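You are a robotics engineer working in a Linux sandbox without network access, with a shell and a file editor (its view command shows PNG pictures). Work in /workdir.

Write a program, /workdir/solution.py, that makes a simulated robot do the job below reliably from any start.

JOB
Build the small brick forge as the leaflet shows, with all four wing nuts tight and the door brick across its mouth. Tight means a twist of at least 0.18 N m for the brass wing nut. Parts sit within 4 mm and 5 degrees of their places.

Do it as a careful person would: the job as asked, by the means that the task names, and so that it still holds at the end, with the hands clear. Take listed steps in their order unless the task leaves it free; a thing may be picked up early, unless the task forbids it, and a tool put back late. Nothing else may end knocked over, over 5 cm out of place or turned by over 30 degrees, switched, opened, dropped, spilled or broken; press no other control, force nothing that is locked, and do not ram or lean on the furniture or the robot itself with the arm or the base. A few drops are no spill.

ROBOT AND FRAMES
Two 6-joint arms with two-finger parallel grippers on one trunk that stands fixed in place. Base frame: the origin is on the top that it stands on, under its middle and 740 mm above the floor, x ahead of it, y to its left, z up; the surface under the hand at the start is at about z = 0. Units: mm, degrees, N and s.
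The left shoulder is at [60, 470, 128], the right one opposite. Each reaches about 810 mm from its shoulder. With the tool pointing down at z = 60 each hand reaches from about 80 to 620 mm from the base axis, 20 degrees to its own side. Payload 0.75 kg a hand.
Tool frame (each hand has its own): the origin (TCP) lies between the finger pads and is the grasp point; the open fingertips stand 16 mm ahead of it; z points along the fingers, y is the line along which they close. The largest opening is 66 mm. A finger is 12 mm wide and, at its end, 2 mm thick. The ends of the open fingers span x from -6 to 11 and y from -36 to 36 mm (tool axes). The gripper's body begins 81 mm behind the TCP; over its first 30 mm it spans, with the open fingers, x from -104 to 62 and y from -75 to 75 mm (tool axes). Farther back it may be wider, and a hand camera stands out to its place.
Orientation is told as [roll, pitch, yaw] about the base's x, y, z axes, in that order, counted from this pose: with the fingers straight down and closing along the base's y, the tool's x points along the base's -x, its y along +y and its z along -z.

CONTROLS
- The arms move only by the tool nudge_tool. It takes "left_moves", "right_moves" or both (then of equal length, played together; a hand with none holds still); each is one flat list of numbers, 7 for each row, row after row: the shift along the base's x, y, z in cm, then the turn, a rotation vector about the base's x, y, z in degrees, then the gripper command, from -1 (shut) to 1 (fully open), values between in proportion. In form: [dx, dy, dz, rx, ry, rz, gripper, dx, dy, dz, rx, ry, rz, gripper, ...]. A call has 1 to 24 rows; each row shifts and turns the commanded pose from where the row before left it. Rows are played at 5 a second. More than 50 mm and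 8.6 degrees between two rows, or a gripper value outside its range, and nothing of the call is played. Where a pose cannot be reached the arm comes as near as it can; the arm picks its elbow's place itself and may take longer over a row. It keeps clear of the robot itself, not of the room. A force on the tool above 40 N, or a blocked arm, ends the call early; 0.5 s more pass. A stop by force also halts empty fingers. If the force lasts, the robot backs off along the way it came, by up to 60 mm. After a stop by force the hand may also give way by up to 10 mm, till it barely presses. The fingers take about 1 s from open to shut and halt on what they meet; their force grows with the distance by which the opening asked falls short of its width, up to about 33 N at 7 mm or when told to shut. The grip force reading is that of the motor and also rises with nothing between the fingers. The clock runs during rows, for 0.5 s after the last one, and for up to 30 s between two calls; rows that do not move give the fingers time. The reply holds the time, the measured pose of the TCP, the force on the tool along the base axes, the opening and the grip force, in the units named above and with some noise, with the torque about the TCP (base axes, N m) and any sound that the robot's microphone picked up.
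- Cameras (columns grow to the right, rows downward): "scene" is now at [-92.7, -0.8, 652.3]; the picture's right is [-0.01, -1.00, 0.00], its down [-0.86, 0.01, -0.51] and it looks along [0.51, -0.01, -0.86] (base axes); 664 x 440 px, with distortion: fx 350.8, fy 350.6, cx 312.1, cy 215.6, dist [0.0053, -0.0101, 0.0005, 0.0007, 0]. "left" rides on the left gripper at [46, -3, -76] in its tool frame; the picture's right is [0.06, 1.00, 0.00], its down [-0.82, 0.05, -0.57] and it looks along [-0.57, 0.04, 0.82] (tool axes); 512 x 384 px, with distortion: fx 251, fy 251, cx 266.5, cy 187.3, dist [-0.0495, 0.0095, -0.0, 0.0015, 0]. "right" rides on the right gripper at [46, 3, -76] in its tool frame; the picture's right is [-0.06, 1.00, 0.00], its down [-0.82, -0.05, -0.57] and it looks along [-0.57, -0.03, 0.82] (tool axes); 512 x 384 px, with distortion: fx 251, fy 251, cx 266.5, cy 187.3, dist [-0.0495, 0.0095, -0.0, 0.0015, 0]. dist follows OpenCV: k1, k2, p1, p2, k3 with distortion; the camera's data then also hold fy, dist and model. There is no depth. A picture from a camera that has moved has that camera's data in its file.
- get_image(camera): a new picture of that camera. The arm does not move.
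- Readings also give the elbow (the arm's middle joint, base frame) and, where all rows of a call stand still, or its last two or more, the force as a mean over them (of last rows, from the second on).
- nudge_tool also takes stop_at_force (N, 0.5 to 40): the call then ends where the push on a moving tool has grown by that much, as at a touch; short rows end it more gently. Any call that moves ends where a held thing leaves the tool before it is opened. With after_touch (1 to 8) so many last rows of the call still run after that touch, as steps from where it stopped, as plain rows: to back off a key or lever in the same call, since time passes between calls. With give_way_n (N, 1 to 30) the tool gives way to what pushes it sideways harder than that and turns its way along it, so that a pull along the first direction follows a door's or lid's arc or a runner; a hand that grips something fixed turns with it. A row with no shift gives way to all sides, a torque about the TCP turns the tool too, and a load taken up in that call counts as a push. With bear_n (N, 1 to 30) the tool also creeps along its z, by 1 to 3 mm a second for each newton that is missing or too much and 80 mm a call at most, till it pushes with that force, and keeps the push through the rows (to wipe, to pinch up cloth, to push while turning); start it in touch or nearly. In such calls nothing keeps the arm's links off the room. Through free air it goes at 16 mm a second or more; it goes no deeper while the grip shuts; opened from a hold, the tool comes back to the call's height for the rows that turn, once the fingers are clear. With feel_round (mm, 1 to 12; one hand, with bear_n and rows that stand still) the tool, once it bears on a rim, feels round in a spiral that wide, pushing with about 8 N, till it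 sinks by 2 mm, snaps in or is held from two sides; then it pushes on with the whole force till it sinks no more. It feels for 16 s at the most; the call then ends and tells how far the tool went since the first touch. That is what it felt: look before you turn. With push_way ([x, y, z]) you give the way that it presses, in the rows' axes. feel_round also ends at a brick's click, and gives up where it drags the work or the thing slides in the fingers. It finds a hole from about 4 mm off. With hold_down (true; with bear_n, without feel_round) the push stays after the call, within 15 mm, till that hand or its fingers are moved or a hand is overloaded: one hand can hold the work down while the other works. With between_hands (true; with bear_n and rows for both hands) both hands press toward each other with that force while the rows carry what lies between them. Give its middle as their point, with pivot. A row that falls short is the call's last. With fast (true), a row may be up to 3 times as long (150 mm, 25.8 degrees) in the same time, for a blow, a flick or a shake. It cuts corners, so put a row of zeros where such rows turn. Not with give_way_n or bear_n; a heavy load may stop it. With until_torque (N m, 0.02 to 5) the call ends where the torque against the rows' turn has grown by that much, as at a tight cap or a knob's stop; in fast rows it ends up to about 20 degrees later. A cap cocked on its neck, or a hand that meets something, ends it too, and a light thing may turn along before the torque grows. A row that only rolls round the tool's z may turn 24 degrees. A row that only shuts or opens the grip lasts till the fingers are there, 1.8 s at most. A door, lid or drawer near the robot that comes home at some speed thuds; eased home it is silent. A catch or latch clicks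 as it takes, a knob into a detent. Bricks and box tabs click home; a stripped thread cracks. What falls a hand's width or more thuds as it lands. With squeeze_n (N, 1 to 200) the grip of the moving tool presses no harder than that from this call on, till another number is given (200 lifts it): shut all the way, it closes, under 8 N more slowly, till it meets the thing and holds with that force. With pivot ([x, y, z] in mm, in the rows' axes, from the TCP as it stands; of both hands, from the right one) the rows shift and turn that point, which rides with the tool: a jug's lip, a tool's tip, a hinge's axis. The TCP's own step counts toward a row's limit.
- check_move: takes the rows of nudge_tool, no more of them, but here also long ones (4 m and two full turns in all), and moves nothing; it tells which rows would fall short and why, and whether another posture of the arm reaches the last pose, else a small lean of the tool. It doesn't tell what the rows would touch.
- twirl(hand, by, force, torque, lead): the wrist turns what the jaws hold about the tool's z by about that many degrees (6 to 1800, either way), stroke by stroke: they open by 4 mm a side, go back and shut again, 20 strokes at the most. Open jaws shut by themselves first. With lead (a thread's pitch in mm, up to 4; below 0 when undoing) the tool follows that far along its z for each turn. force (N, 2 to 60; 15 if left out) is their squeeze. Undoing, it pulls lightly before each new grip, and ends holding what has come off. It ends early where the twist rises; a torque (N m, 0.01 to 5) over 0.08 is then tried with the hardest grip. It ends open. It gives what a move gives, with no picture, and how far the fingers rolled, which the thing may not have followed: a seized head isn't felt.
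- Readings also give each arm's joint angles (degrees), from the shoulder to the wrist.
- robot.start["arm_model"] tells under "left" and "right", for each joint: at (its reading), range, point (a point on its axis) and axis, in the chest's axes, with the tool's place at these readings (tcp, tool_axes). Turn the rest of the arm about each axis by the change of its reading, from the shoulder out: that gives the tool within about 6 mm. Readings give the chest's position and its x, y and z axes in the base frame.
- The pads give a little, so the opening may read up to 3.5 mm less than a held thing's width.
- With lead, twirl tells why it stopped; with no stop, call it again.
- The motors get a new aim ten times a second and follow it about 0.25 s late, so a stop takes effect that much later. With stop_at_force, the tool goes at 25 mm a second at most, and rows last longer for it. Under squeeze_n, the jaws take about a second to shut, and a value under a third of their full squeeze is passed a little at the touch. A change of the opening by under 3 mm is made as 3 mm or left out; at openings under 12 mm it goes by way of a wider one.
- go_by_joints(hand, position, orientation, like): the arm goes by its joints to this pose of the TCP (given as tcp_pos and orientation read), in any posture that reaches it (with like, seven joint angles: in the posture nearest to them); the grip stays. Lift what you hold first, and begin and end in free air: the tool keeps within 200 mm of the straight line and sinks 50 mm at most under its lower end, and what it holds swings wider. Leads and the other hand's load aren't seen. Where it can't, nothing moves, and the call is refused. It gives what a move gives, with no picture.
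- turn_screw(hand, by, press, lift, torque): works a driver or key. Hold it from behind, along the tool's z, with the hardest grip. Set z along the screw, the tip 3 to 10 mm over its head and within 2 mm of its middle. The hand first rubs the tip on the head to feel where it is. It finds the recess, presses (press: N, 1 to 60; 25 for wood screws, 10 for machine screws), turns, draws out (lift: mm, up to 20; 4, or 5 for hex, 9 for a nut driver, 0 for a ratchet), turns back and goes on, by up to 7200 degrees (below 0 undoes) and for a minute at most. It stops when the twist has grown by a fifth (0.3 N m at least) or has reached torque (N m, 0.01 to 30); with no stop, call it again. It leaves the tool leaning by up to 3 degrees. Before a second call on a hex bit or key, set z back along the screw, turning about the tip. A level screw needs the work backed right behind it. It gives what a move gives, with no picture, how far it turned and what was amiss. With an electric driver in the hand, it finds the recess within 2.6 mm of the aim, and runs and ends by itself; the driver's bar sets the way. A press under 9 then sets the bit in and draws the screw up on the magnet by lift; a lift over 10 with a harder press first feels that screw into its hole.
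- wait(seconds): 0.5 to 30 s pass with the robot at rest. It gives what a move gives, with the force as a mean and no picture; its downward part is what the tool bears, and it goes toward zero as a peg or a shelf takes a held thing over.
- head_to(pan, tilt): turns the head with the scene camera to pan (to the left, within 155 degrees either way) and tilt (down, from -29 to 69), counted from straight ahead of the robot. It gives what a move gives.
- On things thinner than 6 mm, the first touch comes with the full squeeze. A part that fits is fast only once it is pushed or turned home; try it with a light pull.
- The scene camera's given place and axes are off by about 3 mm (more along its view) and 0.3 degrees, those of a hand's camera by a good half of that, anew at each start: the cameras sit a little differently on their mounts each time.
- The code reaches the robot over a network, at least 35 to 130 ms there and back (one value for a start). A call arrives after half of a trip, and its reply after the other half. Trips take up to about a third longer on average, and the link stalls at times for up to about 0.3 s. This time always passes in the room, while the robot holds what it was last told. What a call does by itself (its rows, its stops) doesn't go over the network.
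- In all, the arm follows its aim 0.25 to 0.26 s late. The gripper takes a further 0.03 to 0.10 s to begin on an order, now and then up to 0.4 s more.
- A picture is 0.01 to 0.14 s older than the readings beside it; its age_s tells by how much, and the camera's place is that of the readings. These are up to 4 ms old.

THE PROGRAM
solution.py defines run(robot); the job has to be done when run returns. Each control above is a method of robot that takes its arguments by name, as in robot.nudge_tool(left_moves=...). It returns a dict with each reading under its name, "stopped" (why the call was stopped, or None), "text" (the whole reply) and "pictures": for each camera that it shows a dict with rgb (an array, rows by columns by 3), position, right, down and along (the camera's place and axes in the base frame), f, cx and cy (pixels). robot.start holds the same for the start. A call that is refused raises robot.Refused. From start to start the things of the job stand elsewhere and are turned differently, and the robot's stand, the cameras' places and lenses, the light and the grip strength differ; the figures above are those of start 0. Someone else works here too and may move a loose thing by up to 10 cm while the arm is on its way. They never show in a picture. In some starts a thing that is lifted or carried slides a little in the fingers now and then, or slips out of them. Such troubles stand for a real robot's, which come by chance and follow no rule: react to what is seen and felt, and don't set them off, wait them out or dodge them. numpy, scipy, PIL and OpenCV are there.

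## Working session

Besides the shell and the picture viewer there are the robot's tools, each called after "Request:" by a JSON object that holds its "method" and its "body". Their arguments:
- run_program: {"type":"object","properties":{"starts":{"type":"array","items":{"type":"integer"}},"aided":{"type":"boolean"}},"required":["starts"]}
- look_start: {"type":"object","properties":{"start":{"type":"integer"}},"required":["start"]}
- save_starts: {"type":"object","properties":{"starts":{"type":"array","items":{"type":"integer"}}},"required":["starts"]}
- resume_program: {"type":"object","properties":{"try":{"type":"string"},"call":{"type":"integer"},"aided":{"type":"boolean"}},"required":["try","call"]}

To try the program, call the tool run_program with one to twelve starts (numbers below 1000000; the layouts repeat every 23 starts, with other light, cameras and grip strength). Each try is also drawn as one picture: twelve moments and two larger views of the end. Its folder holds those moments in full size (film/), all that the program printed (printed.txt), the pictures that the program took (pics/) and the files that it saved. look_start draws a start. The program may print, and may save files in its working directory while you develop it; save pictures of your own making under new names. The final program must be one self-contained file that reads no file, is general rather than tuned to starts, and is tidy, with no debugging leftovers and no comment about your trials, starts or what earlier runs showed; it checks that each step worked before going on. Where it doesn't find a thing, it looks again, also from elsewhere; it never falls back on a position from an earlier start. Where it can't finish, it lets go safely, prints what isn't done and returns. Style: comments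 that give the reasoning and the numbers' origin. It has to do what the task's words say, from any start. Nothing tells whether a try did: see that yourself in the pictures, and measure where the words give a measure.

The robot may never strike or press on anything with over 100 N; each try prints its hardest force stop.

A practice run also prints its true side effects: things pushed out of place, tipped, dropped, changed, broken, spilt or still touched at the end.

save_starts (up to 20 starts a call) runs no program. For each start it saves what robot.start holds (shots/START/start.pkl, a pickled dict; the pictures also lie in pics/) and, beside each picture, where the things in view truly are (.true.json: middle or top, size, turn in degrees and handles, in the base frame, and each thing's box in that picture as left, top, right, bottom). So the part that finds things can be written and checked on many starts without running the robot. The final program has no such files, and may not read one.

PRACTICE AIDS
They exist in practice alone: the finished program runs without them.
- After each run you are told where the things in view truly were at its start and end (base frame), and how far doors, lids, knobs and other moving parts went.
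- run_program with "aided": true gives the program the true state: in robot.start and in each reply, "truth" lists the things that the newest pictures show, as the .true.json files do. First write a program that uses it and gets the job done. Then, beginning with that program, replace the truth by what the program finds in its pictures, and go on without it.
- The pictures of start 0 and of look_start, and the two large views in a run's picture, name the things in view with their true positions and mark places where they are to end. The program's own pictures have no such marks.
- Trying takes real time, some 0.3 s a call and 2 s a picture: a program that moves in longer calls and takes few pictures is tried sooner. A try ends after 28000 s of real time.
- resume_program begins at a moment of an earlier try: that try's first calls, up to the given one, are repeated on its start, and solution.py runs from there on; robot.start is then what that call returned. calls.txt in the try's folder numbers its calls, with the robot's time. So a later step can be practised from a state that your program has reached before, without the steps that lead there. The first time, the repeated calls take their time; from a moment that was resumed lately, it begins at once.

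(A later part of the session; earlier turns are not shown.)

```bash
cd /workdir; cut -c1-160 runs/025_start1/notes.txt | grep -v 'follow\| 0 calls' | head -150
```

```text
[400 0s] resumed 0.19999999999998863 /workdir/tmp/ck/018_start1_400.pkl
[401 621s] fork [ 53.02  37.1   47.93  -1.91  90.43 -66.02] [ 50.74  58.88 148.03]
[403 624s] look right corr [ 0.2  0.1 -0.3] 0.1 wing n:0.73 strap:0.97 roof b:0.91 base:0.89 roof b:0.48 wall b:0.83 strap:0.93 cpu 0.1
[405 627s] back tip [ 50.5  59.3 147.3] tilt 8.0 q6 -66.0 e [-0.12 -1.05 -0.73  0.13  0.21 -0.07] tw -0.02 w 41.8 t 626.8
[406 627s] TRUTH [([314.0, -90.0, 74.0], -90.0), ([386.0, -31.0, 154.0], -59.0)]
[407 628s] shut tip [ 50.6  59.5 146.6] tilt 8.0 q6 -65.9 e [-0.12 -1.1  -0.78  0.13  0.3  -0.08] tw -0.02 w 16.6 t 628.5
[408 631s] stroke 0 False tip [ 50.8  58.7 147.4] tilt 7.9 q6 89.4 e [-0.1  -1.12 -0.56  0.26 -0.04  0.57] tw 0.0 w 17.0 t 630.9
[409 632s] opening (42.0,) 42.2 0.1
[410 636s] back tip [ 50.6  59.4 148.4] tilt 8.0 q6 -129.4 e [-0.05 -1.19 -0.26 -0.04 -0.18 -0.16] tw -0.01 w 42.2 t 635.8
[411 637s] shut tip [ 50.6  59.5 148.4] tilt 8.1 q6 -129.4 e [-0.07 -1.07 -0.5  -0.02  0.06 -0.17] tw 0.03 w 17.0 t 637.4
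[412 641s] stroke 1 False tip [ 51.1  59.  149.3] tilt 8.1 q6 89.9 e [ 0.   -1.11 -0.24 -0.01 -0.19  0.06] tw 0.01 w 18.1 t 640.9
[413 642s] opening (42.0,) 42.2 0.1
[414 646s] back tip [ 51.6  58.5 147.5] tilt 8.0 q6 -128.8 e [ 0.04 -1.09 -0.62  0.09  0.12 -0.26] tw 0.0 w 42.2 t 645.8
[415 647s] shut tip [ 51.5  58.5 147.5] tilt 8.0 q6 -129.1 e [ 0.04 -1.06 -0.67  0.06  0.15  0.04] tw -0.03 w 17.0 t 647.4
[416 651s] stroke 2 False tip [ 51.1  58.4 148.2] tilt 8.1 q6 90.1 e [-0.   -0.94 -0.76  0.11  0.15 -0.15] tw 0.0 w 17.4 t 650.9
[417 652s] opening (42.0,) 42.2 0.0
[418 656s] back tip [ 50.7  58.5 149.6] tilt 8.0 q6 -128.7 e [-0.04 -0.98 -0.42  0.09 -0.2  -0.12] tw 0.01 w 42.2 t 655.8
[419 656s] TRUTH [([314.0, -90.0, 74.0], -90.0), ([386.0, -31.0, 153.0], 178.0)]
[420 657s] shut tip [ 51.3  58.8 148.8] tilt 8.2 q6 -128.8 e [ 0.   -0.89 -0.74  0.04  0.25 -0.08] tw -0.03 w 17.4 t 657.4
[421 660s] stroke 3 False tip [ 51.6  58.1 150.2] tilt 8.1 q6 89.5 e [ 0.11 -0.99 -0.27 -0.04 -0.26  0.47] tw 0.06 w 17.4 t 660.4
[422 662s] opening (42.0,) 42.5 0.2
[423 665s] back tip [ 51.1  58.2 149.2] tilt 8.0 q6 -129.3 e [ 0.03 -0.95 -0.54  0.05 -0.09 -0.17] tw -0.04 w 42.5 t 665.4
[424 667s] shut tip [ 51.3  58.5 149.2] tilt 8.1 q6 -129.3 e [ 0.05 -0.98 -0.5  -0.02 -0.03 -0.15] tw -0.04 w 17.4 t 667.0
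[425 670s] stroke 4 False tip [ 51.1  57.7 149.7] tilt 8.0 q6 89.7 e [ 0.09 -0.9  -0.53 -0.03 -0.2   0.35] tw 0.08 w 17.8 t 669.9
[426 671s] opening (42.0,) 41.4 0.0
[427 675s] back tip [ 51.   58.6 150.4] tilt 8.1 q6 -129.0 e [-0.04 -1.   -0.22  0.15 -0.3  -0.3 ] tw 0.01 w 41.4 t 674.9
[428 676s] settle [ 0.1  0.5 -2.7 -0.   0.1  0.3] -> [-0.33  0.1  -0.33 -0.21  0.23  0.28] 1 calls
[429 677s] shut tip [ 51.3  58.5 145.6] tilt 7.9 q6 -129.1 e [-0.02 -1.14 -0.87  0.19  0.27 -0.22] tw -0.0 w 16.6 t 677.1
[430 680s] stroke 5 False tip [ 53.2  58.8 144. ] tilt 9.2 q6 90.1 e [-0.01 -0.06 -3.23  0.5   2.83 -0.09] tw 0.03 w 17.0 t 680.0
[431 681s] opening (42.0,) 41.8 0.1
[432 685s] back tip [ 50.1  59.2 152.6] tilt 8.5 q6 -128.7 e [-0.13 -0.54 -0.67  0.09  0.1  -0.25] tw 0.0 w 41.8 t 684.8
[433 686s] settle [ 1.1 -0.1 -4.9 -0.4  0.3  0.1] -> [ 0.31 -0.16 -1.   -0.38  0.54  0.16] 1 calls
[434 686s] TRUTH [([314.0, -90.0, 74.0], -90.0), ([386.0, -31.0, 151.0], 1.0)]
[435 687s] shut tip [ 50.3  58.5 149.8] tilt 8.3 q6 -128.7 e [-0.12 -0.49 -1.27  0.21  0.51 -0.26] tw -0.02 w 17.0 t 687.0
[436 690s] stroke 6 False tip [ 52.1  57.  152.5] tilt 8.4 q6 89.6 e [ 0.21 -0.54 -0.67 -0.03 -0.03  0.37] tw 0.0 w 17.0 t 690.0
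[437 691s] opening (42.0,) 42.2 0.1
[438 695s] back tip [ 51.9  57.4 152.9] tilt 8.4 q6 -129.1 e [ 0.15 -0.6  -0.48  0.03 -0.14 -0.23] tw 0.01 w 42.2 t 694.9
[439 696s] settle [-0.8  1.6 -5.1 -0.3  0.2  0.4] -> [ 0.23  0.08 -0.02 -0.59 -0.03 -0.5 ] 1 calls
[440 697s] shut tip [ 52.2  57.3 152.9] tilt 8.3 q6 -129.7 e [ 0.17 -0.7  -0.3   0.05 -0.28  0.29] tw -0.0 w 17.0 t 697.1
[441 700s] stroke 7 False tip [ 52.6  57.1 153.5] tilt 8.5 q6 89.3 e [ 0.22 -0.57 -0.43  0.04 -0.12  0.7 ] tw 0.05 w 17.0 t 700.1
[442 701s] opening (42.0,) 41.8 0.1
[443 705s] back tip [ 52.   58.  152.3] tilt 8.4 q6 -129.5 e [ 0.13 -0.74 -0.35 -0.   -0.12 -0.18] tw -0.01 w 41.8 t 705.0
[447 709s] settle [-0.9  1.  -4.6 -0.3  0.2  0.3] -> [-0.34 -0.11 -0.42 -0.21 -0.13 -0.48] 4 calls
[448 710s] shut tip [ 51.9  58.6 147.9] tilt 8.1 q6 -129.8 e [ 0.14 -1.13 -0.46 -0.13  0.05  0.1 ] tw -0.03 w 17.0 t 710.2
[449 713s] stroke 8 False tip [ 51.4  58.6 143.8] tilt 7.9 q6 89.5 e [ 0.03 -1.13 -1.25  0.06  0.65  0.46] tw 0.05 w 17.4 t 713.2
[450 714s] opening (42.0,) 42.2 0.2
[451 718s] back tip [ 50.1  58.5 146.9] tilt 7.9 q6 -129.2 e [-0.07 -0.93 -1.01  0.04  0.22 -0.28] tw -0.03 w 42.2 t 718.1
[452 718s] TRUTH [([314.0, -90.0, 74.0], -90.0), ([386.0, -31.0, 150.0], -176.0)]
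[453 720s] shut tip [ 50.2  58.6 147.2] tilt 7.9 q6 -129.5 e [-0.06 -0.97 -0.89  0.02  0.14  0.04] tw -0.03 w 17.4 t 719.8
[454 723s] stroke 9 False tip [ 52.3  57.5 149.6] tilt 8.0 q6 89.6 e [ 0.12 -1.08 -0.24  0.17 -0.31  0.39] tw 0.07 w 16.6 t 722.9
[455 724s] opening (42.0,) 41.8 0.1
[456 728s] back tip [ 52.1  58.  149.1] tilt 8.0 q6 -129.0 e [ 0.06 -1.09 -0.31  0.21 -0.2  -0.36] tw -0.05 w 41.8 t 727.8
[457 730s] shut tip [ 52.2  58.3 148.7] tilt 8.3 q6 -129.2 e [ 0.05 -0.86 -0.81  0.22  0.36 -0.17] tw -0.03 w 16.6 t 729.5
[458 732s] stroke 10 False tip [ 53.3  57.5 150.7] tilt 8.3 q6 89.4 e [ 0.18 -0.94 -0.29  0.25 -0.09  0.56] tw 0.04 w 17.0 t 732.5
[459 734s] opening (42.0,) 42.2 0.1
[460 737s] back tip [ 51.8  57.3 148.5] tilt 7.9 q6 -129.3 e [ 0.15 -0.99 -0.59  0.03 -0.13 -0.25] tw 0.01 w 42.2 t 737.4
[461 738s] settle [-0.7  1.8 -0.7  0.1 -0.1  0.4] -> [-0.8  -0.57 -0.39 -0.52  0.01  0.38] 1 calls
[462 740s] shut tip [ 51.1  58.2 149. ] tilt 8.0 q6 -129.6 e [ 0.12 -0.99 -0.5  -0.19 -0.13  0.01] tw 0.01 w 17.0 t 739.6
[463 743s] stroke 11 False tip [ 52.5  57.2 152.9] tilt 8.0 q6 89.7 e [ 0.12 -1.15  0.54  0.28 -1.02  0.33] tw 0.04 w 16.6 t 742.6
[464 744s] opening (42.0,) 41.8 0.0
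[465 748s] back tip [ 51.5  59.3 150.9] tilt 8.3 q6 -129.1 e [-0.03 -1.03 -0.12  0.1  -0.16 -0.27] tw -0.02 w 41.8 t 747.5
[466 748s] settle [-0.3 -0.3 -3.1 -0.2  0.2  0.2] -> [ 0.12  0.35 -0.16 -0.    0.04  0.27] 1 calls
[467 748s] TRUTH [([314.0, -90.0, 74.0], -90.0), ([386.0, -31.0, 148.0], 8.0)]
[468 750s] shut tip [ 51.5  58.9 147.8] tilt 8.2 q6 -129.0 e [-0.03 -0.93 -0.86  0.16  0.41 -0.29] tw 0.01 w 16.6 t 749.7
[469 752s]   !! nudge_tool stopped in row 6 (right hand): the torque grew by the amount asked; the commanded pose is now the measured one ['stopped in row 6 (ri
[469 752s] stroke 12 True tip [ 49.6  65.4 152.2] tilt 9.4 q6 -23.8 e [ 0.   -1.16 -0.45  0.    0.    0.  ] tw 0.01 w 16.6 t 751.8
[470 752s] TRUTH [([314.0, -90.0, 74.0], -90.0), ([386.0, -31.0, 148.0], -59.0)]
[474 756s] settle [ 2.4 -4.4 -3.9 -0.6  0.5 -0.3] -> [ 2.25 -4.04 -1.48 -0.62  0.37 -0.78] 3 calls
[475 757s] opening (0,) 0.0 25.6
[475 757s] squeezed tip [ 49.3  54.4 149.7] tilt 7.2 q6 -30.8 e [ 0.31 -0.77 -0.2   0.11 -1.33 -1.05] tw 0.02 w 0.0 t 757.1
[476 758s]   tight 0 tip [ 49.4  53.7 149.7] tilt 7.1 q6 -26.0 e [ 0.38 -0.74 -0.25  0.06 -1.42 -0.88] tw 0.0 w 0.0 t 758.0
[477 759s]   tight 1 tip [ 49.3  53.4 149.6] tilt 7.1 q6 -20.9 e [ 0.52 -0.61 -0.49 -0.24 -1.27 -0.96] tw 0.04 w 0.0 t 759.0
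[478 760s]   tight 2 tip [ 49.1  53.  149.4] tilt 7.0 q6 -16.1 e [ 0.53 -0.6  -0.55 -0.26 -1.35 -0.74] tw 0.03 w 0.0 t 760.0
[479 761s]   tight 3 tip [ 49.2  52.8 149.5] tilt 7.2 q6 -11.4 e [ 0.7  -0.41 -0.88 -0.64 -1.06 -0.49] tw 0.03 w 0.0 t 761.0
[480 762s]   tight 4 tip [ 48.9  51.9 149.4] tilt 6.9 q6 -6.0 e [ 0.71 -0.4  -0.9  -0.59 -1.29 -0.86] tw -0.01 w 0.0 t 761.9
[481 763s]   tight 5 tip [ 49.1  52.1 149.2] tilt 7.0 q6 -1.2 e [ 0.72 -0.38 -0.98 -0.61 -1.14 -0.64] tw 0.02 w 0.0 t 762.9
[482 764s]   tight 6 tip [ 49.   52.3 149.3] tilt 7.1 q6 3.6 e [ 0.87 -0.46 -0.8  -1.01 -1.29 -0.5 ] tw -0.01 w 0.0 t 763.9
[483 765s]   tight 7 tip [ 48.7  52.1 149.3] tilt 6.9 q6 8.8 e [ 0.85 -0.51 -0.7  -1.01 -1.46 -0.71] tw 0.02 w 0.0 t 764.9
[484 766s]   tight 8 tip [ 48.6  52.2 149.3] tilt 6.9 q6 13.8 e [ 0.83 -0.51 -0.7  -1.02 -1.45 -0.61] tw 0.02 w 0.0 t 765.9
[485 767s]   tight 9 tip [ 48.9  52.5 149.2] tilt 7.5 q6 18.4 e [ 1.   -0.08 -1.53 -1.42 -0.57 -0.24] tw 0.0 w 0.0 t 766.9
[486 768s]   tight 10 tip [ 49.   52.6 149.3] tilt 7.5 q6 23.5 e [ 0.99 -0.13 -1.43 -1.39 -0.64 -0.34] tw 0.04 w 0.0 t 767.8
[487 769s]   tight 11 tip [ 49.1  52.8 149.2] tilt 7.7 q6 28.5 e [ 1.03  0.04 -1.76 -1.49 -0.28 -0.39] tw 0.02 w 0.0 t 768.8
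[488 770s]   tight 12 tip [ 49.2  52.9 149.4] tilt 7.8 q6 33.4 e [ 1.11  0.08 -1.81 -1.68 -0.18 -0.21] tw 0.02 w 0.0 t 769.8
[489 771s]   tight 13 tip [ 49.4  53.1 149.3] tilt 8.1 q6 38.3 e [ 1.15  0.27 -2.17 -1.78  0.21 -0.16] tw 0.03 w 0.0 t 770.8
[490 771s] TRUTH [([313.0, -91.0, 74.0], -90.0), ([386.0, -32.0, 148.0], -71.0)]
[492 773s] opening (42.0,) 42.2 1.0
[493 774s] back tip [ 50.4  57.6 152.5] tilt 8.5 q6 18.3 e [ 0.12 -0.21 -1.25 -0.24  0.35 -0.02] tw -0.02 w 42.2 t 774.4
[495 776s] settle [ 0.8  1.4 -4.8 -0.5  0.1  0.1] -> [-0.84 -0.82 -1.77 -1.02  0.65 -0.25] 2 calls
[496 778s] shut tip [ 53.1  58.8 149.2] tilt 8.5 q6 17.7 e [ 0.25 -0.94 -0.6  -0.2   0.42  0.61] tw 0.06 w 31.1 t 777.5
[497 778s]   !! nudge_tool stopped in row 2 (right hand): the torque grew by the amount asked; the commanded pose is now the measured one ['stopped in row 2 (ri
[497 778s] stroke 13 True tip [ 53.   53.9 148.3] tilt 7.4 q6 18.8 e [ 0.   -1.16 -0.45  0.    0.    0.  ] tw 0.21 w 21.1 t 778.4
[498 778s] TRUTH [([313.0, -91.0, 74.0], -90.0), ([386.0, -33.0, 148.0], -86.0)]
[502 783s] settle [-2.7  4.8 -0.2  0.3 -0.1  0.1] -> [-3.1   4.39 -0.03  0.15  0.19 -0.61] 3 calls
[503 784s] opening (0,) 18.1 33.0
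[503 784s] squeezed tip [ 54.1  54.7 147.7] tilt 8.1 q6 9.3 e [ 0.25 -0.74 -1.32  0.18  0.05  0.28] tw 0.3 w 18.1 t 784.0
[504 785s]   tight 0 tip [ 54.2  54.7 147.8] tilt 7.9 q6 12.2 e [ 0.25 -0.96 -0.89  0.2  -0.33  2.4 ] tw 0.57 w 18.1 t 785.0
[505 785s] TRUTH [([313.0, -91.0, 74.0], -90.0), ([386.0, -33.0, 148.0], -89.0)]
[507 788s] opening (42.0,) 41.8 0.3
[508 789s] back tip [ 49.5  59.4 147.1] tilt 7.9 q6 -7.6 e [-0.21 -1.05 -0.76  0.13  0.08 -0.24] tw 0.0 w 41.8 t 789.0
[509 790s] settle [ 1.7 -0.3  0.7  0.2  0.   0. ] -> [ 0.5  -0.14 -0.57  0.08  0.29 -0.14] 1 calls
[510 790s] TRUTH [([313.0, -91.0, 74.0], -90.0), ([386.0, -33.0, 148.0], -91.0)]
[511 791s] shut tip [ 51.7  59.6 148.4] tilt 8.4 q6 -7.5 e [-0.13 -0.95 -0.75  0.36  0.49 -0.28] tw -0.02 w 16.6 t 791.2
[512 792s]   !! nudge_tool stopped in row 3 (right hand): the torque grew by the amount asked; the commanded pose is now the measured one ['stopped in row 3 (ri
[512 792s] stroke 14 True tip [ 53.8  57.5 148.7] tilt 8.3 q6 12.8 e [ 0.   -1.16 -0.45  0.    0.    0.  ] tw 0.09 w 15.2 t 792.4
[513 792s] TRUTH [([313.0, -91.0, 74.0], -90.0), ([386.0, -33.0, 148.0], -101.0)]
[515 795s] opening (0,) 4.1 33.1
[515 795s] squeezed tip [ 55.9  56.4 151. ] tilt 8.4 q6 4.4 e [ 0.49 -1.01 -0.11  0.18 -0.06  0.42] tw 0.11 w 4.1 t 794.7
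[516 796s]   !! nudge_tool stopped in row 2 (right hand): the held thing left the tool; the commanded pose is now the measured one ['stopped in row 2 (right han
[516 796s]   tight 0 tip [ 59.5  55.6 150.5] tilt 8.9 q6 9.7 e [ 0.   -1.16 -0.45  0.    0.    0.  ] tw -0.0 w 0.0 t 796.1
[517 797s]   tight 1 tip [ 60.   55.2 150.5] tilt 8.9 q6 14.4 e [ 0.07 -1.16 -0.45 -0.02  0.    0.3 ] tw 0.05 w 0.0 t 797.1
[518 798s]   tight 2 tip [ 60.3  54.9 150.6] tilt 8.9 q6 19.3 e [ 0.12 -1.22 -0.32 -0.03 -0.13  0.37] tw 0.0 w 0.0 t 798.1
[519 799s]   tight 3 tip [ 60.5  54.6 150.5] tilt 8.9 q6 24.4 e [ 0.18 -1.17 -0.42 -0.1  -0.07  0.26] tw 0.02 w 0.0 t 799.0
[520 800s]   tight 4 tip [ 61.   54.2 149.7] tilt 8.8 q6 29.2 e [ 0.27 -1.21 -0.5  -0.14 -0.01  0.46] tw 0.0 w 0.0 t 800.0
[521 801s]   tight 5 tip [ 62.   53.4 149.6] tilt 8.9 q6 34.1 e [ 0.38 -1.12 -0.68 -0.11  0.15  0.6 ] tw 0.0 w 0.0 t 801.0
[522 802s]   tight 6 tip [ 62.   52.9 149.7] tilt 8.7 q6 39.4 e [ 0.39 -1.18 -0.53 -0.05 -0.08  0.33] tw 0.05 w 0.0 t 802.0
[523 803s]   tight 7 tip [ 62.6  52.3 149.7] tilt 8.7 q6 44.2 e [ 0.47 -1.24 -0.41 -0.05 -0.22  0.54] tw 0.02 w 0.0 t 803.0
[524 804s]   tight 8 tip [ 63.9  51.8 149.8] tilt 8.8 q6 49.0 e [ 0.63 -1.2  -0.5  -0.09 -0.01  0.71] tw 0.03 w 0.0 t 804.0
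[525 805s]   tight 9 tip [ 64.3  51.5 149.8] tilt 8.8 q6 54.2 e [ 0.65 -1.24 -0.41 -0.   -0.09  0.45] tw 0.01 w 0.0 t 804.9
[526 806s]   tight 10 tip [ 65.   51.5 149.7] tilt 9.0 q6 59.1 e [ 0.72 -1.13 -0.66 -0.04  0.23  0.63] tw 0.02 w 0.0 t 805.9
[527 807s]   tight 11 tip [ 65.4  51.7 148.7] tilt 9.1 q6 64.3 e [ 0.74 -1.14 -0.83 -0.03  0.49  0.35] tw -0.01 w 0.0 t 806.9
[528 808s]   tight 12 tip [ 65.5  51.8 148.7] tilt 9.1 q6 69.4 e [ 0.75 -1.19 -0.75 -0.06  0.45  0.27] tw 0.0 w 0.0 t 807.9
[529 809s]   tight 13 tip [ 65.6  52.  148.7] tilt 9.1 q6 74.2 e [ 0.76 -1.19 -0.74 -0.09  0.51  0.47] tw 0.02 w 0.0 t 808.8
[530 809s] TRUTH [([313.0, -91.0, 74.0], -90.0), ([386.0, -33.0, 148.0], -101.0)]
[532 812s] opening (42.0,) 42.5 0.1
[533 815s] back tip [ 52.1  57.2 149.9] tilt 8.0 q6 -125.8 e [ 0.19 -0.9  -0.5  -0.01 -0.18  0.  ] tw -0.0 w 42.5 t 814.8
[534 816s] settle [-0.9  1.9 -2.2 -0.   0.   0.2] -> [-0.18  0.76 -1.86 -0.43 -0.09  0.28] 1 calls
[535 816s] TRUTH [([313.0, -91.0, 74.0], -90.0), ([386.0, -33.0, 148.0], -101.0)]
[536 817s] shut tip [ 51.3  57.9 147.5] tilt 8.1 q6 -125.7 e [ 0.28 -0.84 -1.07 -0.51  0.34 -0.05] tw -0.03 w 31.4 t 817.0
[537 818s]   !! nudge_tool stopped in row 2 (right hand): the torque grew by the amount asked; the commanded pose is now the measured one ['stopped in row 2 (ri
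[537 818s] stroke 15 True tip [ 51.7  58.2 146.7] tilt 8.0 q6 -122.0 e [ 0.   -1.16 -0.45  0.    0.    0.  ] tw -0.22 w 31.8 t 817.9
[538 818s] TRUTH [([313.0, -91.0, 74.0], -90.0), ([386.0, -33.0, 148.0], -100.0)]
[540 820s] opening (0,) 31.4 32.9
[540 820s] squeezed tip [ 51.4  58.2 147. ] tilt 7.9 q6 -129.5 e [ 0.12 -1.08 -0.72 -0.12  0.1  -0.52] tw -0.09 w 31.4 t 819.9
[541 821s]   tight 0 tip [ 51.2  58.3 147. ] tilt 7.8 q6 -128.1 e [-0.02 -1.24 -0.42  0.18 -0.18  3.16] tw 0.44 w 31.4 t 820.9
[542 822s]   tight 1 tip [ 50.7  58.4 147.1] tilt 7.7 q6 -122.1 e [-0.06 -1.24 -0.4   0.16 -0.26  2.13] tw 0.29 w 31.8 t 821.9
[543 823s]   tight 2 tip [ 50.4  58.3 147.2] tilt 7.7 q6 -117.3 e [-0.09 -1.18 -0.49  0.19 -0.25  2.3 ] tw 0.34 w 31.8 t 822.9
[544 824s]   tight 3 tip [ 50.4  58.4 147.2] tilt 7.7 q6 -112.2 e [-0.07 -1.12 -0.6   0.13 -0.15  2.23] tw 0.33 w 31.8 t 823.9
[545 825s]   tight 4 tip [ 50.8  58.3 147.3] tilt 7.9 q6 -107.4 e [-0.01 -1.06 -0.71  0.08  0.01  2.38] tw 0.34 w 31.8 t 824.8
[546 826s]   tight 5 tip [ 50.9  58.3 147.3] tilt 7.8 q6 -101.5 e [ 0.   -1.09 -0.65  0.07 -0.02  1.49] tw 0.2 w 31.4 t 825.9
[547 827s]   tight 6 tip [ 51.1  58.2 147.2] tilt 7.8 q6 -94.8 e [ 0.07 -1.11 -0.63 -0.06 -0.03 -0.16] tw -0.05 w 30.7 t 826.9
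[548 828s]   tight 7 tip [ 50.5  58.7 147.2] tilt 7.9 q6 -89.9 e [-0.07 -1.09 -0.68  0.11  0.01 -0.1 ] tw -0.02 w 30.0 t 828.0
[549 829s]   tight 8 tip [ 49.9  58.7 146.9] tilt 7.8 q6 -82.8 e [-0.1  -1.08 -0.71  0.05 -0.06 -2.16] tw -0.41 w 27.4 t 828.9
[550 830s]   tight 9 tip [ 49.1  55.4 146.7] tilt 6.9 q6 -77.8 e [ 0.07 -1.09 -0.67 -0.02 -0.9  -2.19] tw -0.38 w 17.8 t 830.4
[551 831s]   tight 10 tip [ 50.   54.9 146.9] tilt 7.0 q6 -73.6 e [ 0.18 -1.08 -0.64 -0.03 -0.91 -1.39] tw -0.29 w 17.0 t 831.4
[552 832s]   tight 11 tip [ 50.7  54.3 146.7] tilt 7.0 q6 -68.2 e [ 0.25 -1.05 -0.74  0.04 -0.82 -1.73] tw -0.33 w 15.5 t 832.5
[553 834s]   tight 12 tip [ 51.4  54.2 146.7] tilt 7.0 q6 -63.7 e [ 0.29 -1.1  -0.66  0.09 -0.8  -1.29] tw -0.27 w 14.8 t 833.5
[554 835s]   tight 13 tip [ 51.7  53.4 146.8] tilt 7.0 q6 -58.0 e [ 0.34 -1.02 -0.78  0.18 -0.82 -1.96] tw -0.37 w 12.9 t 834.6
[555 835s] TRUTH [([314.0, -91.0, 74.0], -90.0), ([386.0, -32.0, 148.0], -96.0)]
[557 837s] opening (42.0,) 41.8 0.1
[558 838s] back tip [ 51.7  57.2 147.4] tilt 7.8 q6 -78.0 e [ 0.19 -1.05 -0.68 -0.07 -0.1  -0.03] tw -0.01 w 41.8 t 838.0
```

```bash
cd /workdir; ls; ls src dev; wc -l src/*; cat src/00_head.py src/10_geometry.py src/20_parts.py
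```

```text
dev
pics
runs
shots
solution.py
src
start0
tmp
dev:
ba.py
ba2.py
ba3.py
ba4.py
ba5.py
base.py
cal.py
cal2.py
cal3.py
cal4.py
cal5.py
col.py
e1.py
e2.py
fin.py
fin2.py
fin3.py
harness.py
hold.py
kin.py
lf.py
lf2.py
mk.sh
mv.py
t_dbg.py
t_detect.py
t_ik.py
t_ik2.py
t_plan.py
t_sag.py
tools.py
viz.py
x1.py
x2.py
x3.py
xlib.py

src:
00_head.py
10_geometry.py
20_parts.py
30_picture.py
40_arm.py
50_world.py
60_plan.py
70_job.py
   12 src/00_head.py
  202 src/10_geometry.py
   73 src/20_parts.py
  130 src/30_picture.py
  277 src/40_arm.py
  370 src/50_world.py
  319 src/60_plan.py
  315 src/70_job.py
 1698 total
import collections
import functools
import itertools
import math
import types

import cv2
import numpy as np
from numpy.linalg import norm
from scipy.linalg import block_diag
from scipy.spatial.transform import Rotation

# ---------------------------------------------------------------------------
# Geometry. A pose is a 4x4 matrix; a twist is [shift (mm), rotation vector (rad)].
# ---------------------------------------------------------------------------

X, Y, Z = np.eye(3)
DEG = math.pi / 180


def rot(vec):
    return cv2.Rodrigues(np.asarray(vec, float))[0]


def rotvec(R):
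    return Rotation.from_matrix(R).as_rotvec()


def pose(p=(0, 0, 0), R=None):
    T = np.eye(4)
    T[:3, 3] = p
    if R is not None:
        T[:3, :3] = R
    return T


def turn(axis, degrees):
    return pose(R=rot(np.asarray(axis, float) * degrees * DEG))


def flat(x, y, z, yaw):
    """The pose of a level thing at (x, y, z), turned by yaw degrees."""
    return pose((x, y, z)) @ turn(Z, yaw)


def inv(T):
    return pose(-T[:3, :3].T @ T[:3, 3], T[:3, :3].T)


def move(T, P):
    return np.asarray(P, float) @ T[:3, :3].T + T[:3, 3]


def move_many(poses, P):
    return P @ np.swapaxes(poses[..., :3, :3], -1, -2) + poses[..., None, :3, 3]


def twisted(T, twist):
    """T shifted, and turned about its own origin, in the axes of its parent frame."""
    return pose(T[:3, 3] + twist[:3], rot(twist[3:]) @ T[:3, :3])


def twist_between(A, B):
    return np.r_[B[:3, 3] - A[:3, 3], rotvec(B[:3, :3] @ A[:3, :3].T)]


def gap(A, B):
    """The distance (mm) and the angle (degrees) between two poses."""
    t = twist_between(A, B)
    return norm(t[:3]), norm(t[3:]) / DEG


def heading_of(v):
    return math.atan2(v[1], v[0]) / DEG


def yaw_of(T):
    return heading_of(T[:3, 0])


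def tilt_of(T):
    return math.acos(min(1.0, max(-1.0, T[2, 2]))) / DEG


def unit(v):
    return v / np.maximum(norm(v, axis=-1, keepdims=True), 1e-12)


def skew(v):
    return np.array([[0, -v[2], v[1]], [v[2], 0, -v[0]], [-v[1], v[0], 0]])


def lever(centre, R=np.eye(3)):
    """Turns a twist about a centre, in the axes R, into one about the origin."""
    return np.block([[R, skew(centre) @ R], [0 * R, R]])


def twisted_many(T, twists):
    poses = np.tile(T, (len(twists), 1, 1))
    poses[:, :3, :3] = Rotation.from_rotvec(twists[:, 3:]).as_matrix() @ T[:3, :3]
    poses[:, :3, 3] += twists[:, :3]
    return poses


def spread(mm, degrees):
    """The covariance of a twist; each of the two is one standard deviation or three."""
    return np.diag(np.r_[np.broadcast_to(mm, 3), np.broadcast_to(degrees, 3) * DEG] ** 2)


class Solid:
    """A convex body between two polygons with the same number of corners."""

    def __init__(self, lower, upper, step=5.0):
        lower, upper = np.asarray(lower, float), np.asarray(upper, float)
        n = len(lower)
        self.corners = np.vstack([lower, upper])
        self.middle = self.corners.mean(0)
        after = np.roll(np.arange(n), -1)
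        sides = np.cross(lower[after] - lower, upper - lower)
        caps = [np.cross(c[1] - c[0], c[2] - c[1]) for c in (lower, upper)]
        normals = unit(np.vstack([sides, caps]))
        on_face = np.vstack([lower, lower[:1], upper[:1]])
        self.normals = normals * np.sign(((on_face - self.middle) * normals).sum(1))[:, None]
        self.offsets = (self.normals * on_face).sum(1)
        # Points along the edges, each with its direction and the normals of the two faces.
        self.edges = []
        for i in range(n):
            for a, b, other in ((lower[i], lower[after[i]], n), (upper[i], upper[after[i]], n + 1),
                                (lower[i], upper[i], (i - 1) % n)):
                count = max(1, round(norm(b - a) / step))
                for s in (np.arange(count) + 0.5) / count:
                    self.edges.append([a + s * (b - a), unit(b - a), self.normals[i], self.normals[other]])

    def hides(self, eye, P, slack):
        """Which of the points lie more than slack behind where their line of sight enters the body."""
        ray = P - eye
        length = norm(ray, axis=1)
        along = ray @ self.normals.T / length[:, None]
        room = self.offsets - 0.05 - self.normals @ eye
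        reach = room / np.where(np.abs(along) < 1e-9, 1e-9, along)
        enter = np.where(along < 0, reach, 0).max(1)
        leave = np.where(along >= 0, reach, np.inf).min(1)
        return (enter < leave) & (enter < length - slack)


def box(xs, ys, zs, step=5.0):
    ring = [(xs[0], ys[0]), (xs[1], ys[0]), (xs[1], ys[1]), (xs[0], ys[1])]
    return Solid([(*c, zs[0]) for c in ring], [(*c, zs[1]) for c in ring], step)


def block(length, width, height):
    return box((-length / 2, length / 2), (-width / 2, width / 2), (-height / 2, height / 2))


def shifted(solid, T, step=5.0):
    return Solid(*np.split(move(T, solid.corners), 2), step)


def cone(x, y, zs, radii, step=5.0, sides=16):
    angles = np.arange(sides) * 2 * math.pi / sides
    # The polygon is widened to the mean width of the circle that it stands for.
    wide = math.pi / sides / math.sin(math.pi / sides)
    rings = [np.c_[x + wide * r * np.cos(angles), y + wide * r * np.sin(angles), np.full(sides, z)]
             for z, r in zip(zs, radii)]
    return Solid(*rings, step)


class Shape:
    """Convex solids and the rims of holes (x, y, z, radius, side): what a camera sees of a thing."""

    def __init__(self, solids, holes=()):
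        self.solids = solids
        rows = [edge for solid in solids for edge in solid.edges]
        on_solids = len(rows)
        for x, y, z, radius, side in holes:
            for a in np.arange(16) * math.pi / 8:
                out = np.array([math.cos(a), math.sin(a), 0])
                rows.append([np.array([x, y, z]) + radius * out, np.cross(Z, out), side * Z, side * Z])
        self.rim = np.arange(len(rows)) >= on_solids
        self.points, self.tangents, self.face_a, self.face_b = np.array(rows).transpose(1, 0, 2)
        # Faces less than 30 degrees apart stand for a round surface: it shows only as an outline.
        self.round = ((self.face_a * self.face_b).sum(1) > math.cos(30 * DEG)) & ~self.rim
        self.corners = np.vstack([s.corners for s in solids])
        self.low, self.high = self.corners.min(0), self.corners.max(0)
        self.middle = (self.low + self.high) / 2
        self.radius = norm(self.corners - self.middle, axis=1).max()
        self.skin = np.vstack([self.corners, self.points[~self.rim]])
        self.normals = np.vstack([s.normals for s in solids])
        self.offsets = np.concatenate([s.offsets for s in solids])
        self.firsts = np.cumsum([0] + [len(s.offsets) for s in solids[:-1]])

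    def facing(self, eye, rows=slice(None)):
        """Which edge points show from an eye (or from each of several eyes)."""
        sight = unit(eye[..., None, :] - self.points[rows])
        a, b = (sight * self.face_a[rows]).sum(-1), (sight * self.face_b[rows]).sum(-1)
        return np.where(self.round[rows], (a > 0) != (b > 0), np.maximum(a, b) > 0.03)

    def distance(self, P):
        """A lower bound on the distance of points from the shape; below 0 inside it."""
        return np.maximum.reduceat(P @ self.normals.T - self.offsets, self.firsts, axis=1).min(1)


def clearance(a, A, b, B, enough):
    """The room between two shapes at the poses A and B; only values under enough are exact."""
    room = norm(move(A, a.middle) - move(B, b.middle)) - a.radius - b.radius
    if room >= enough:
        return room
    room = enough
    for one, other, T in ((a, b, inv(B) @ A), (b, a, inv(A) @ B)):
        P = move(T, one.skin)
        P = P[((P > other.low - enough) & (P < other.high + enough)).all(1)]
        if len(P):
            room = min(room, other.distance(P).min())
    return room
# ---------------------------------------------------------------------------
# The parts and their places. Sizes (mm) are measured on the parts, places on the leaflet.
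# The forge's frame lies on the table midway between the four rods; x runs from mouth to back.
# ---------------------------------------------------------------------------

FLOOR, ROD_TOP, STRAP_TOP = 38.0, 148.0, 139.0
RODS = [(x, y) for x in (51.0, -51.0) for y in (59.0, -59.0)]


class Kind:
    """A sort of thing: its shape, the colour of its first solid, and the ways it can lie on the table."""

    def __init__(self, name, count, colour, shape, rests, same=()):
        self.name, self.count, self.colour, self.shape = name, count, colour, shape
        self.rests = rests
        self.same = [np.eye(4), *same]  # turns that leave it looking and working the same
        first = shape.solids[0]
        picks = first.corners[:: max(1, len(first.corners) // 8)]
        self.core = np.vstack([first.middle + s * (picks - first.middle) for s in (0.35, 0.75)])
        self.beyond = np.zeros((0, 3))  # points just past its ends, where its colour must have stopped


def brick(name, count, size, holes=(), bore=0.0, colour="grey"):
    rims = [(x, 0, side * size[2] / 2, bore / 2, side) for x in holes for side in (1, -1)]
    rests = [pose((0, 0, size[2] / 2)), pose((0, 0, size[1] / 2)) @ turn(X, 90)]
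    kind = Kind(name, count, colour, Shape([block(*size)], rims), rests, [turn(axis, 180) for axis in (Z, X, Y)])
    kind.beyond = np.array([(side * (size[0] / 2 + 0.55 * size[2] + 5), y, 0) for side in (1, -1) for y in (-6, 6)])
    return kind


def wing(side):
    outline = [(5.6, 2.8), (11.5, 4.3), (15.7, 9.8), (16.2, 13.8), (14.2, 16.8), (10.7, 17.4), (8, 14), (5.2, 7.4)]
    return Solid(*[[(side * x, y, z) for x, z in outline] for y in (-1.3, 1.3)], step=2.0)


BASE = Kind("base", 1, "red", Shape(
    [box((-115, 84), (-85, 85), (18.5, FLOOR)), box((-135.5, 91.5), (-95, 95), (14, 18.5)),
     box((-119, -115), (-85, 85), (18.5, 46))] + [cone(x, y, (FLOOR, ROD_TOP), (3, 3), 6) for x, y in RODS]),
    [np.eye(4)])
WALL = brick("wall brick", 4, (152, 36, 32), (51, -51), 8)
SHORT = brick("short brick", 2, (78, 36, 32))
ROOF = brick("roof brick", 2, (154, 50, 32), (59, -59), 8)
SOCKET = brick("burner brick", 1, (154, 48, 56), (0,), 23.4)
STRAP = brick("strap", 2, (150, 25, 5), (59, -59), 7.5, "dark")
STRAP.rests = [pose((0, 0, 14.5)), pose((0, 0, 2.5))]  # on the rack's bars, or on the table
DOOR = Kind("door brick", 1, "red", Shape(
    [box((-55, 55), (-16, 16), (0, 50)), cone(0, 0, (50, 61), (4, 4)), cone(0, 0, (61, 73), (9.4, 9.4))]),
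    [np.eye(4), pose((0, 30, 16)) @ turn(X, 90)], [turn(Z, 180)])
COLLAR = 51.0  # the underside of the burner's collar, from its foot
BURNER = Kind("burner", 1, "brass", Shape(
    [cone(0, 0, (124, 135), (5.7, 5.7)), cone(0, 0, (135, 147), (3.3, 3.3)), cone(0, 0, (0, COLLAR), (10.5, 10.5)),
     cone(0, 0, (COLLAR, 59), (18, 18), 9), cone(0, 0, (59, 100), (10.5, 10.5)), cone(0, 0, (100, 124), (10.5, 19))]),
    [np.eye(4), pose((0, 73, 17.3)) @ turn(X, 89.2)])
# A wing nut lies on its wings and the rim of its boss, or stands on its boss.
NUT_LYING, NUT_STANDING = pose((0, 7, 8.2)) @ turn(X, 112), np.eye(4)
NUT = Kind("wing nut", 4, "brass", Shape([cone(0, 0, (0, 8.5), (7.2, 5.7), 9), wing(1), wing(-1)],
                                         [(0, 0, 0, 3.6, -1), (0, 0, 8.5, 3.2, 1)]),
           [NUT_LYING, NUT_STANDING], [turn(Z, 180)])
NUT.core = np.array([(side * x, 0, z) for side in (1, -1) for x, z in ((4, 2), (4, 6), (8, 7), (11, 9), (12, 14), (14, 12))])
# Things that only have to be avoided: the leaflet, which leans back, and the burner's wooden holder.
LEAFLET = Kind("leaflet", 1, "grey", Shape([shifted(box((0, 3), (-210, 210), (0, 300)), pose((0, 0, 6)) @ turn(Y, 30), 15)]), [np.eye(4)])
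HOLDER = Kind("holder", 1, "wood", Shape([box((-35, 35), (-35, 35), (0, 45))], [(0, 0, 45, 12, 1)]), [np.eye(4)])
KINDS = [BASE, LEAFLET, HOLDER, WALL, SHORT, ROOF, STRAP, NUT, SOCKET, BURNER, DOOR]

# The leaflet's steps 2 to 11, each part with its pose in the forge's frame.
STEPS = (
    [(WALL, flat(0, y, 54, 0)) for y in (59, -59)] + [(SHORT, flat(58, 0, 54, 90))]
    + [(WALL, flat(0, y, 86, 0)) for y in (59, -59)] + [(SHORT, flat(58, 0, 86, 90))]
    + [(ROOF, flat(x, 0, 118, 90)) for x in (51, -51)]
    + [(STRAP, flat(x, 0, 136.5, 90)) for x in (51, -51)]
    + [(NUT, flat(x, y, STRAP_TOP, 0)) for x, y in RODS]
    + [(SOCKET, flat(0, 0, 130, 90)), (BURNER, flat(0, 0, 158 - COLLAR, 0)), (DOOR, flat(-96, 0, FLOOR, 90))]
)
```

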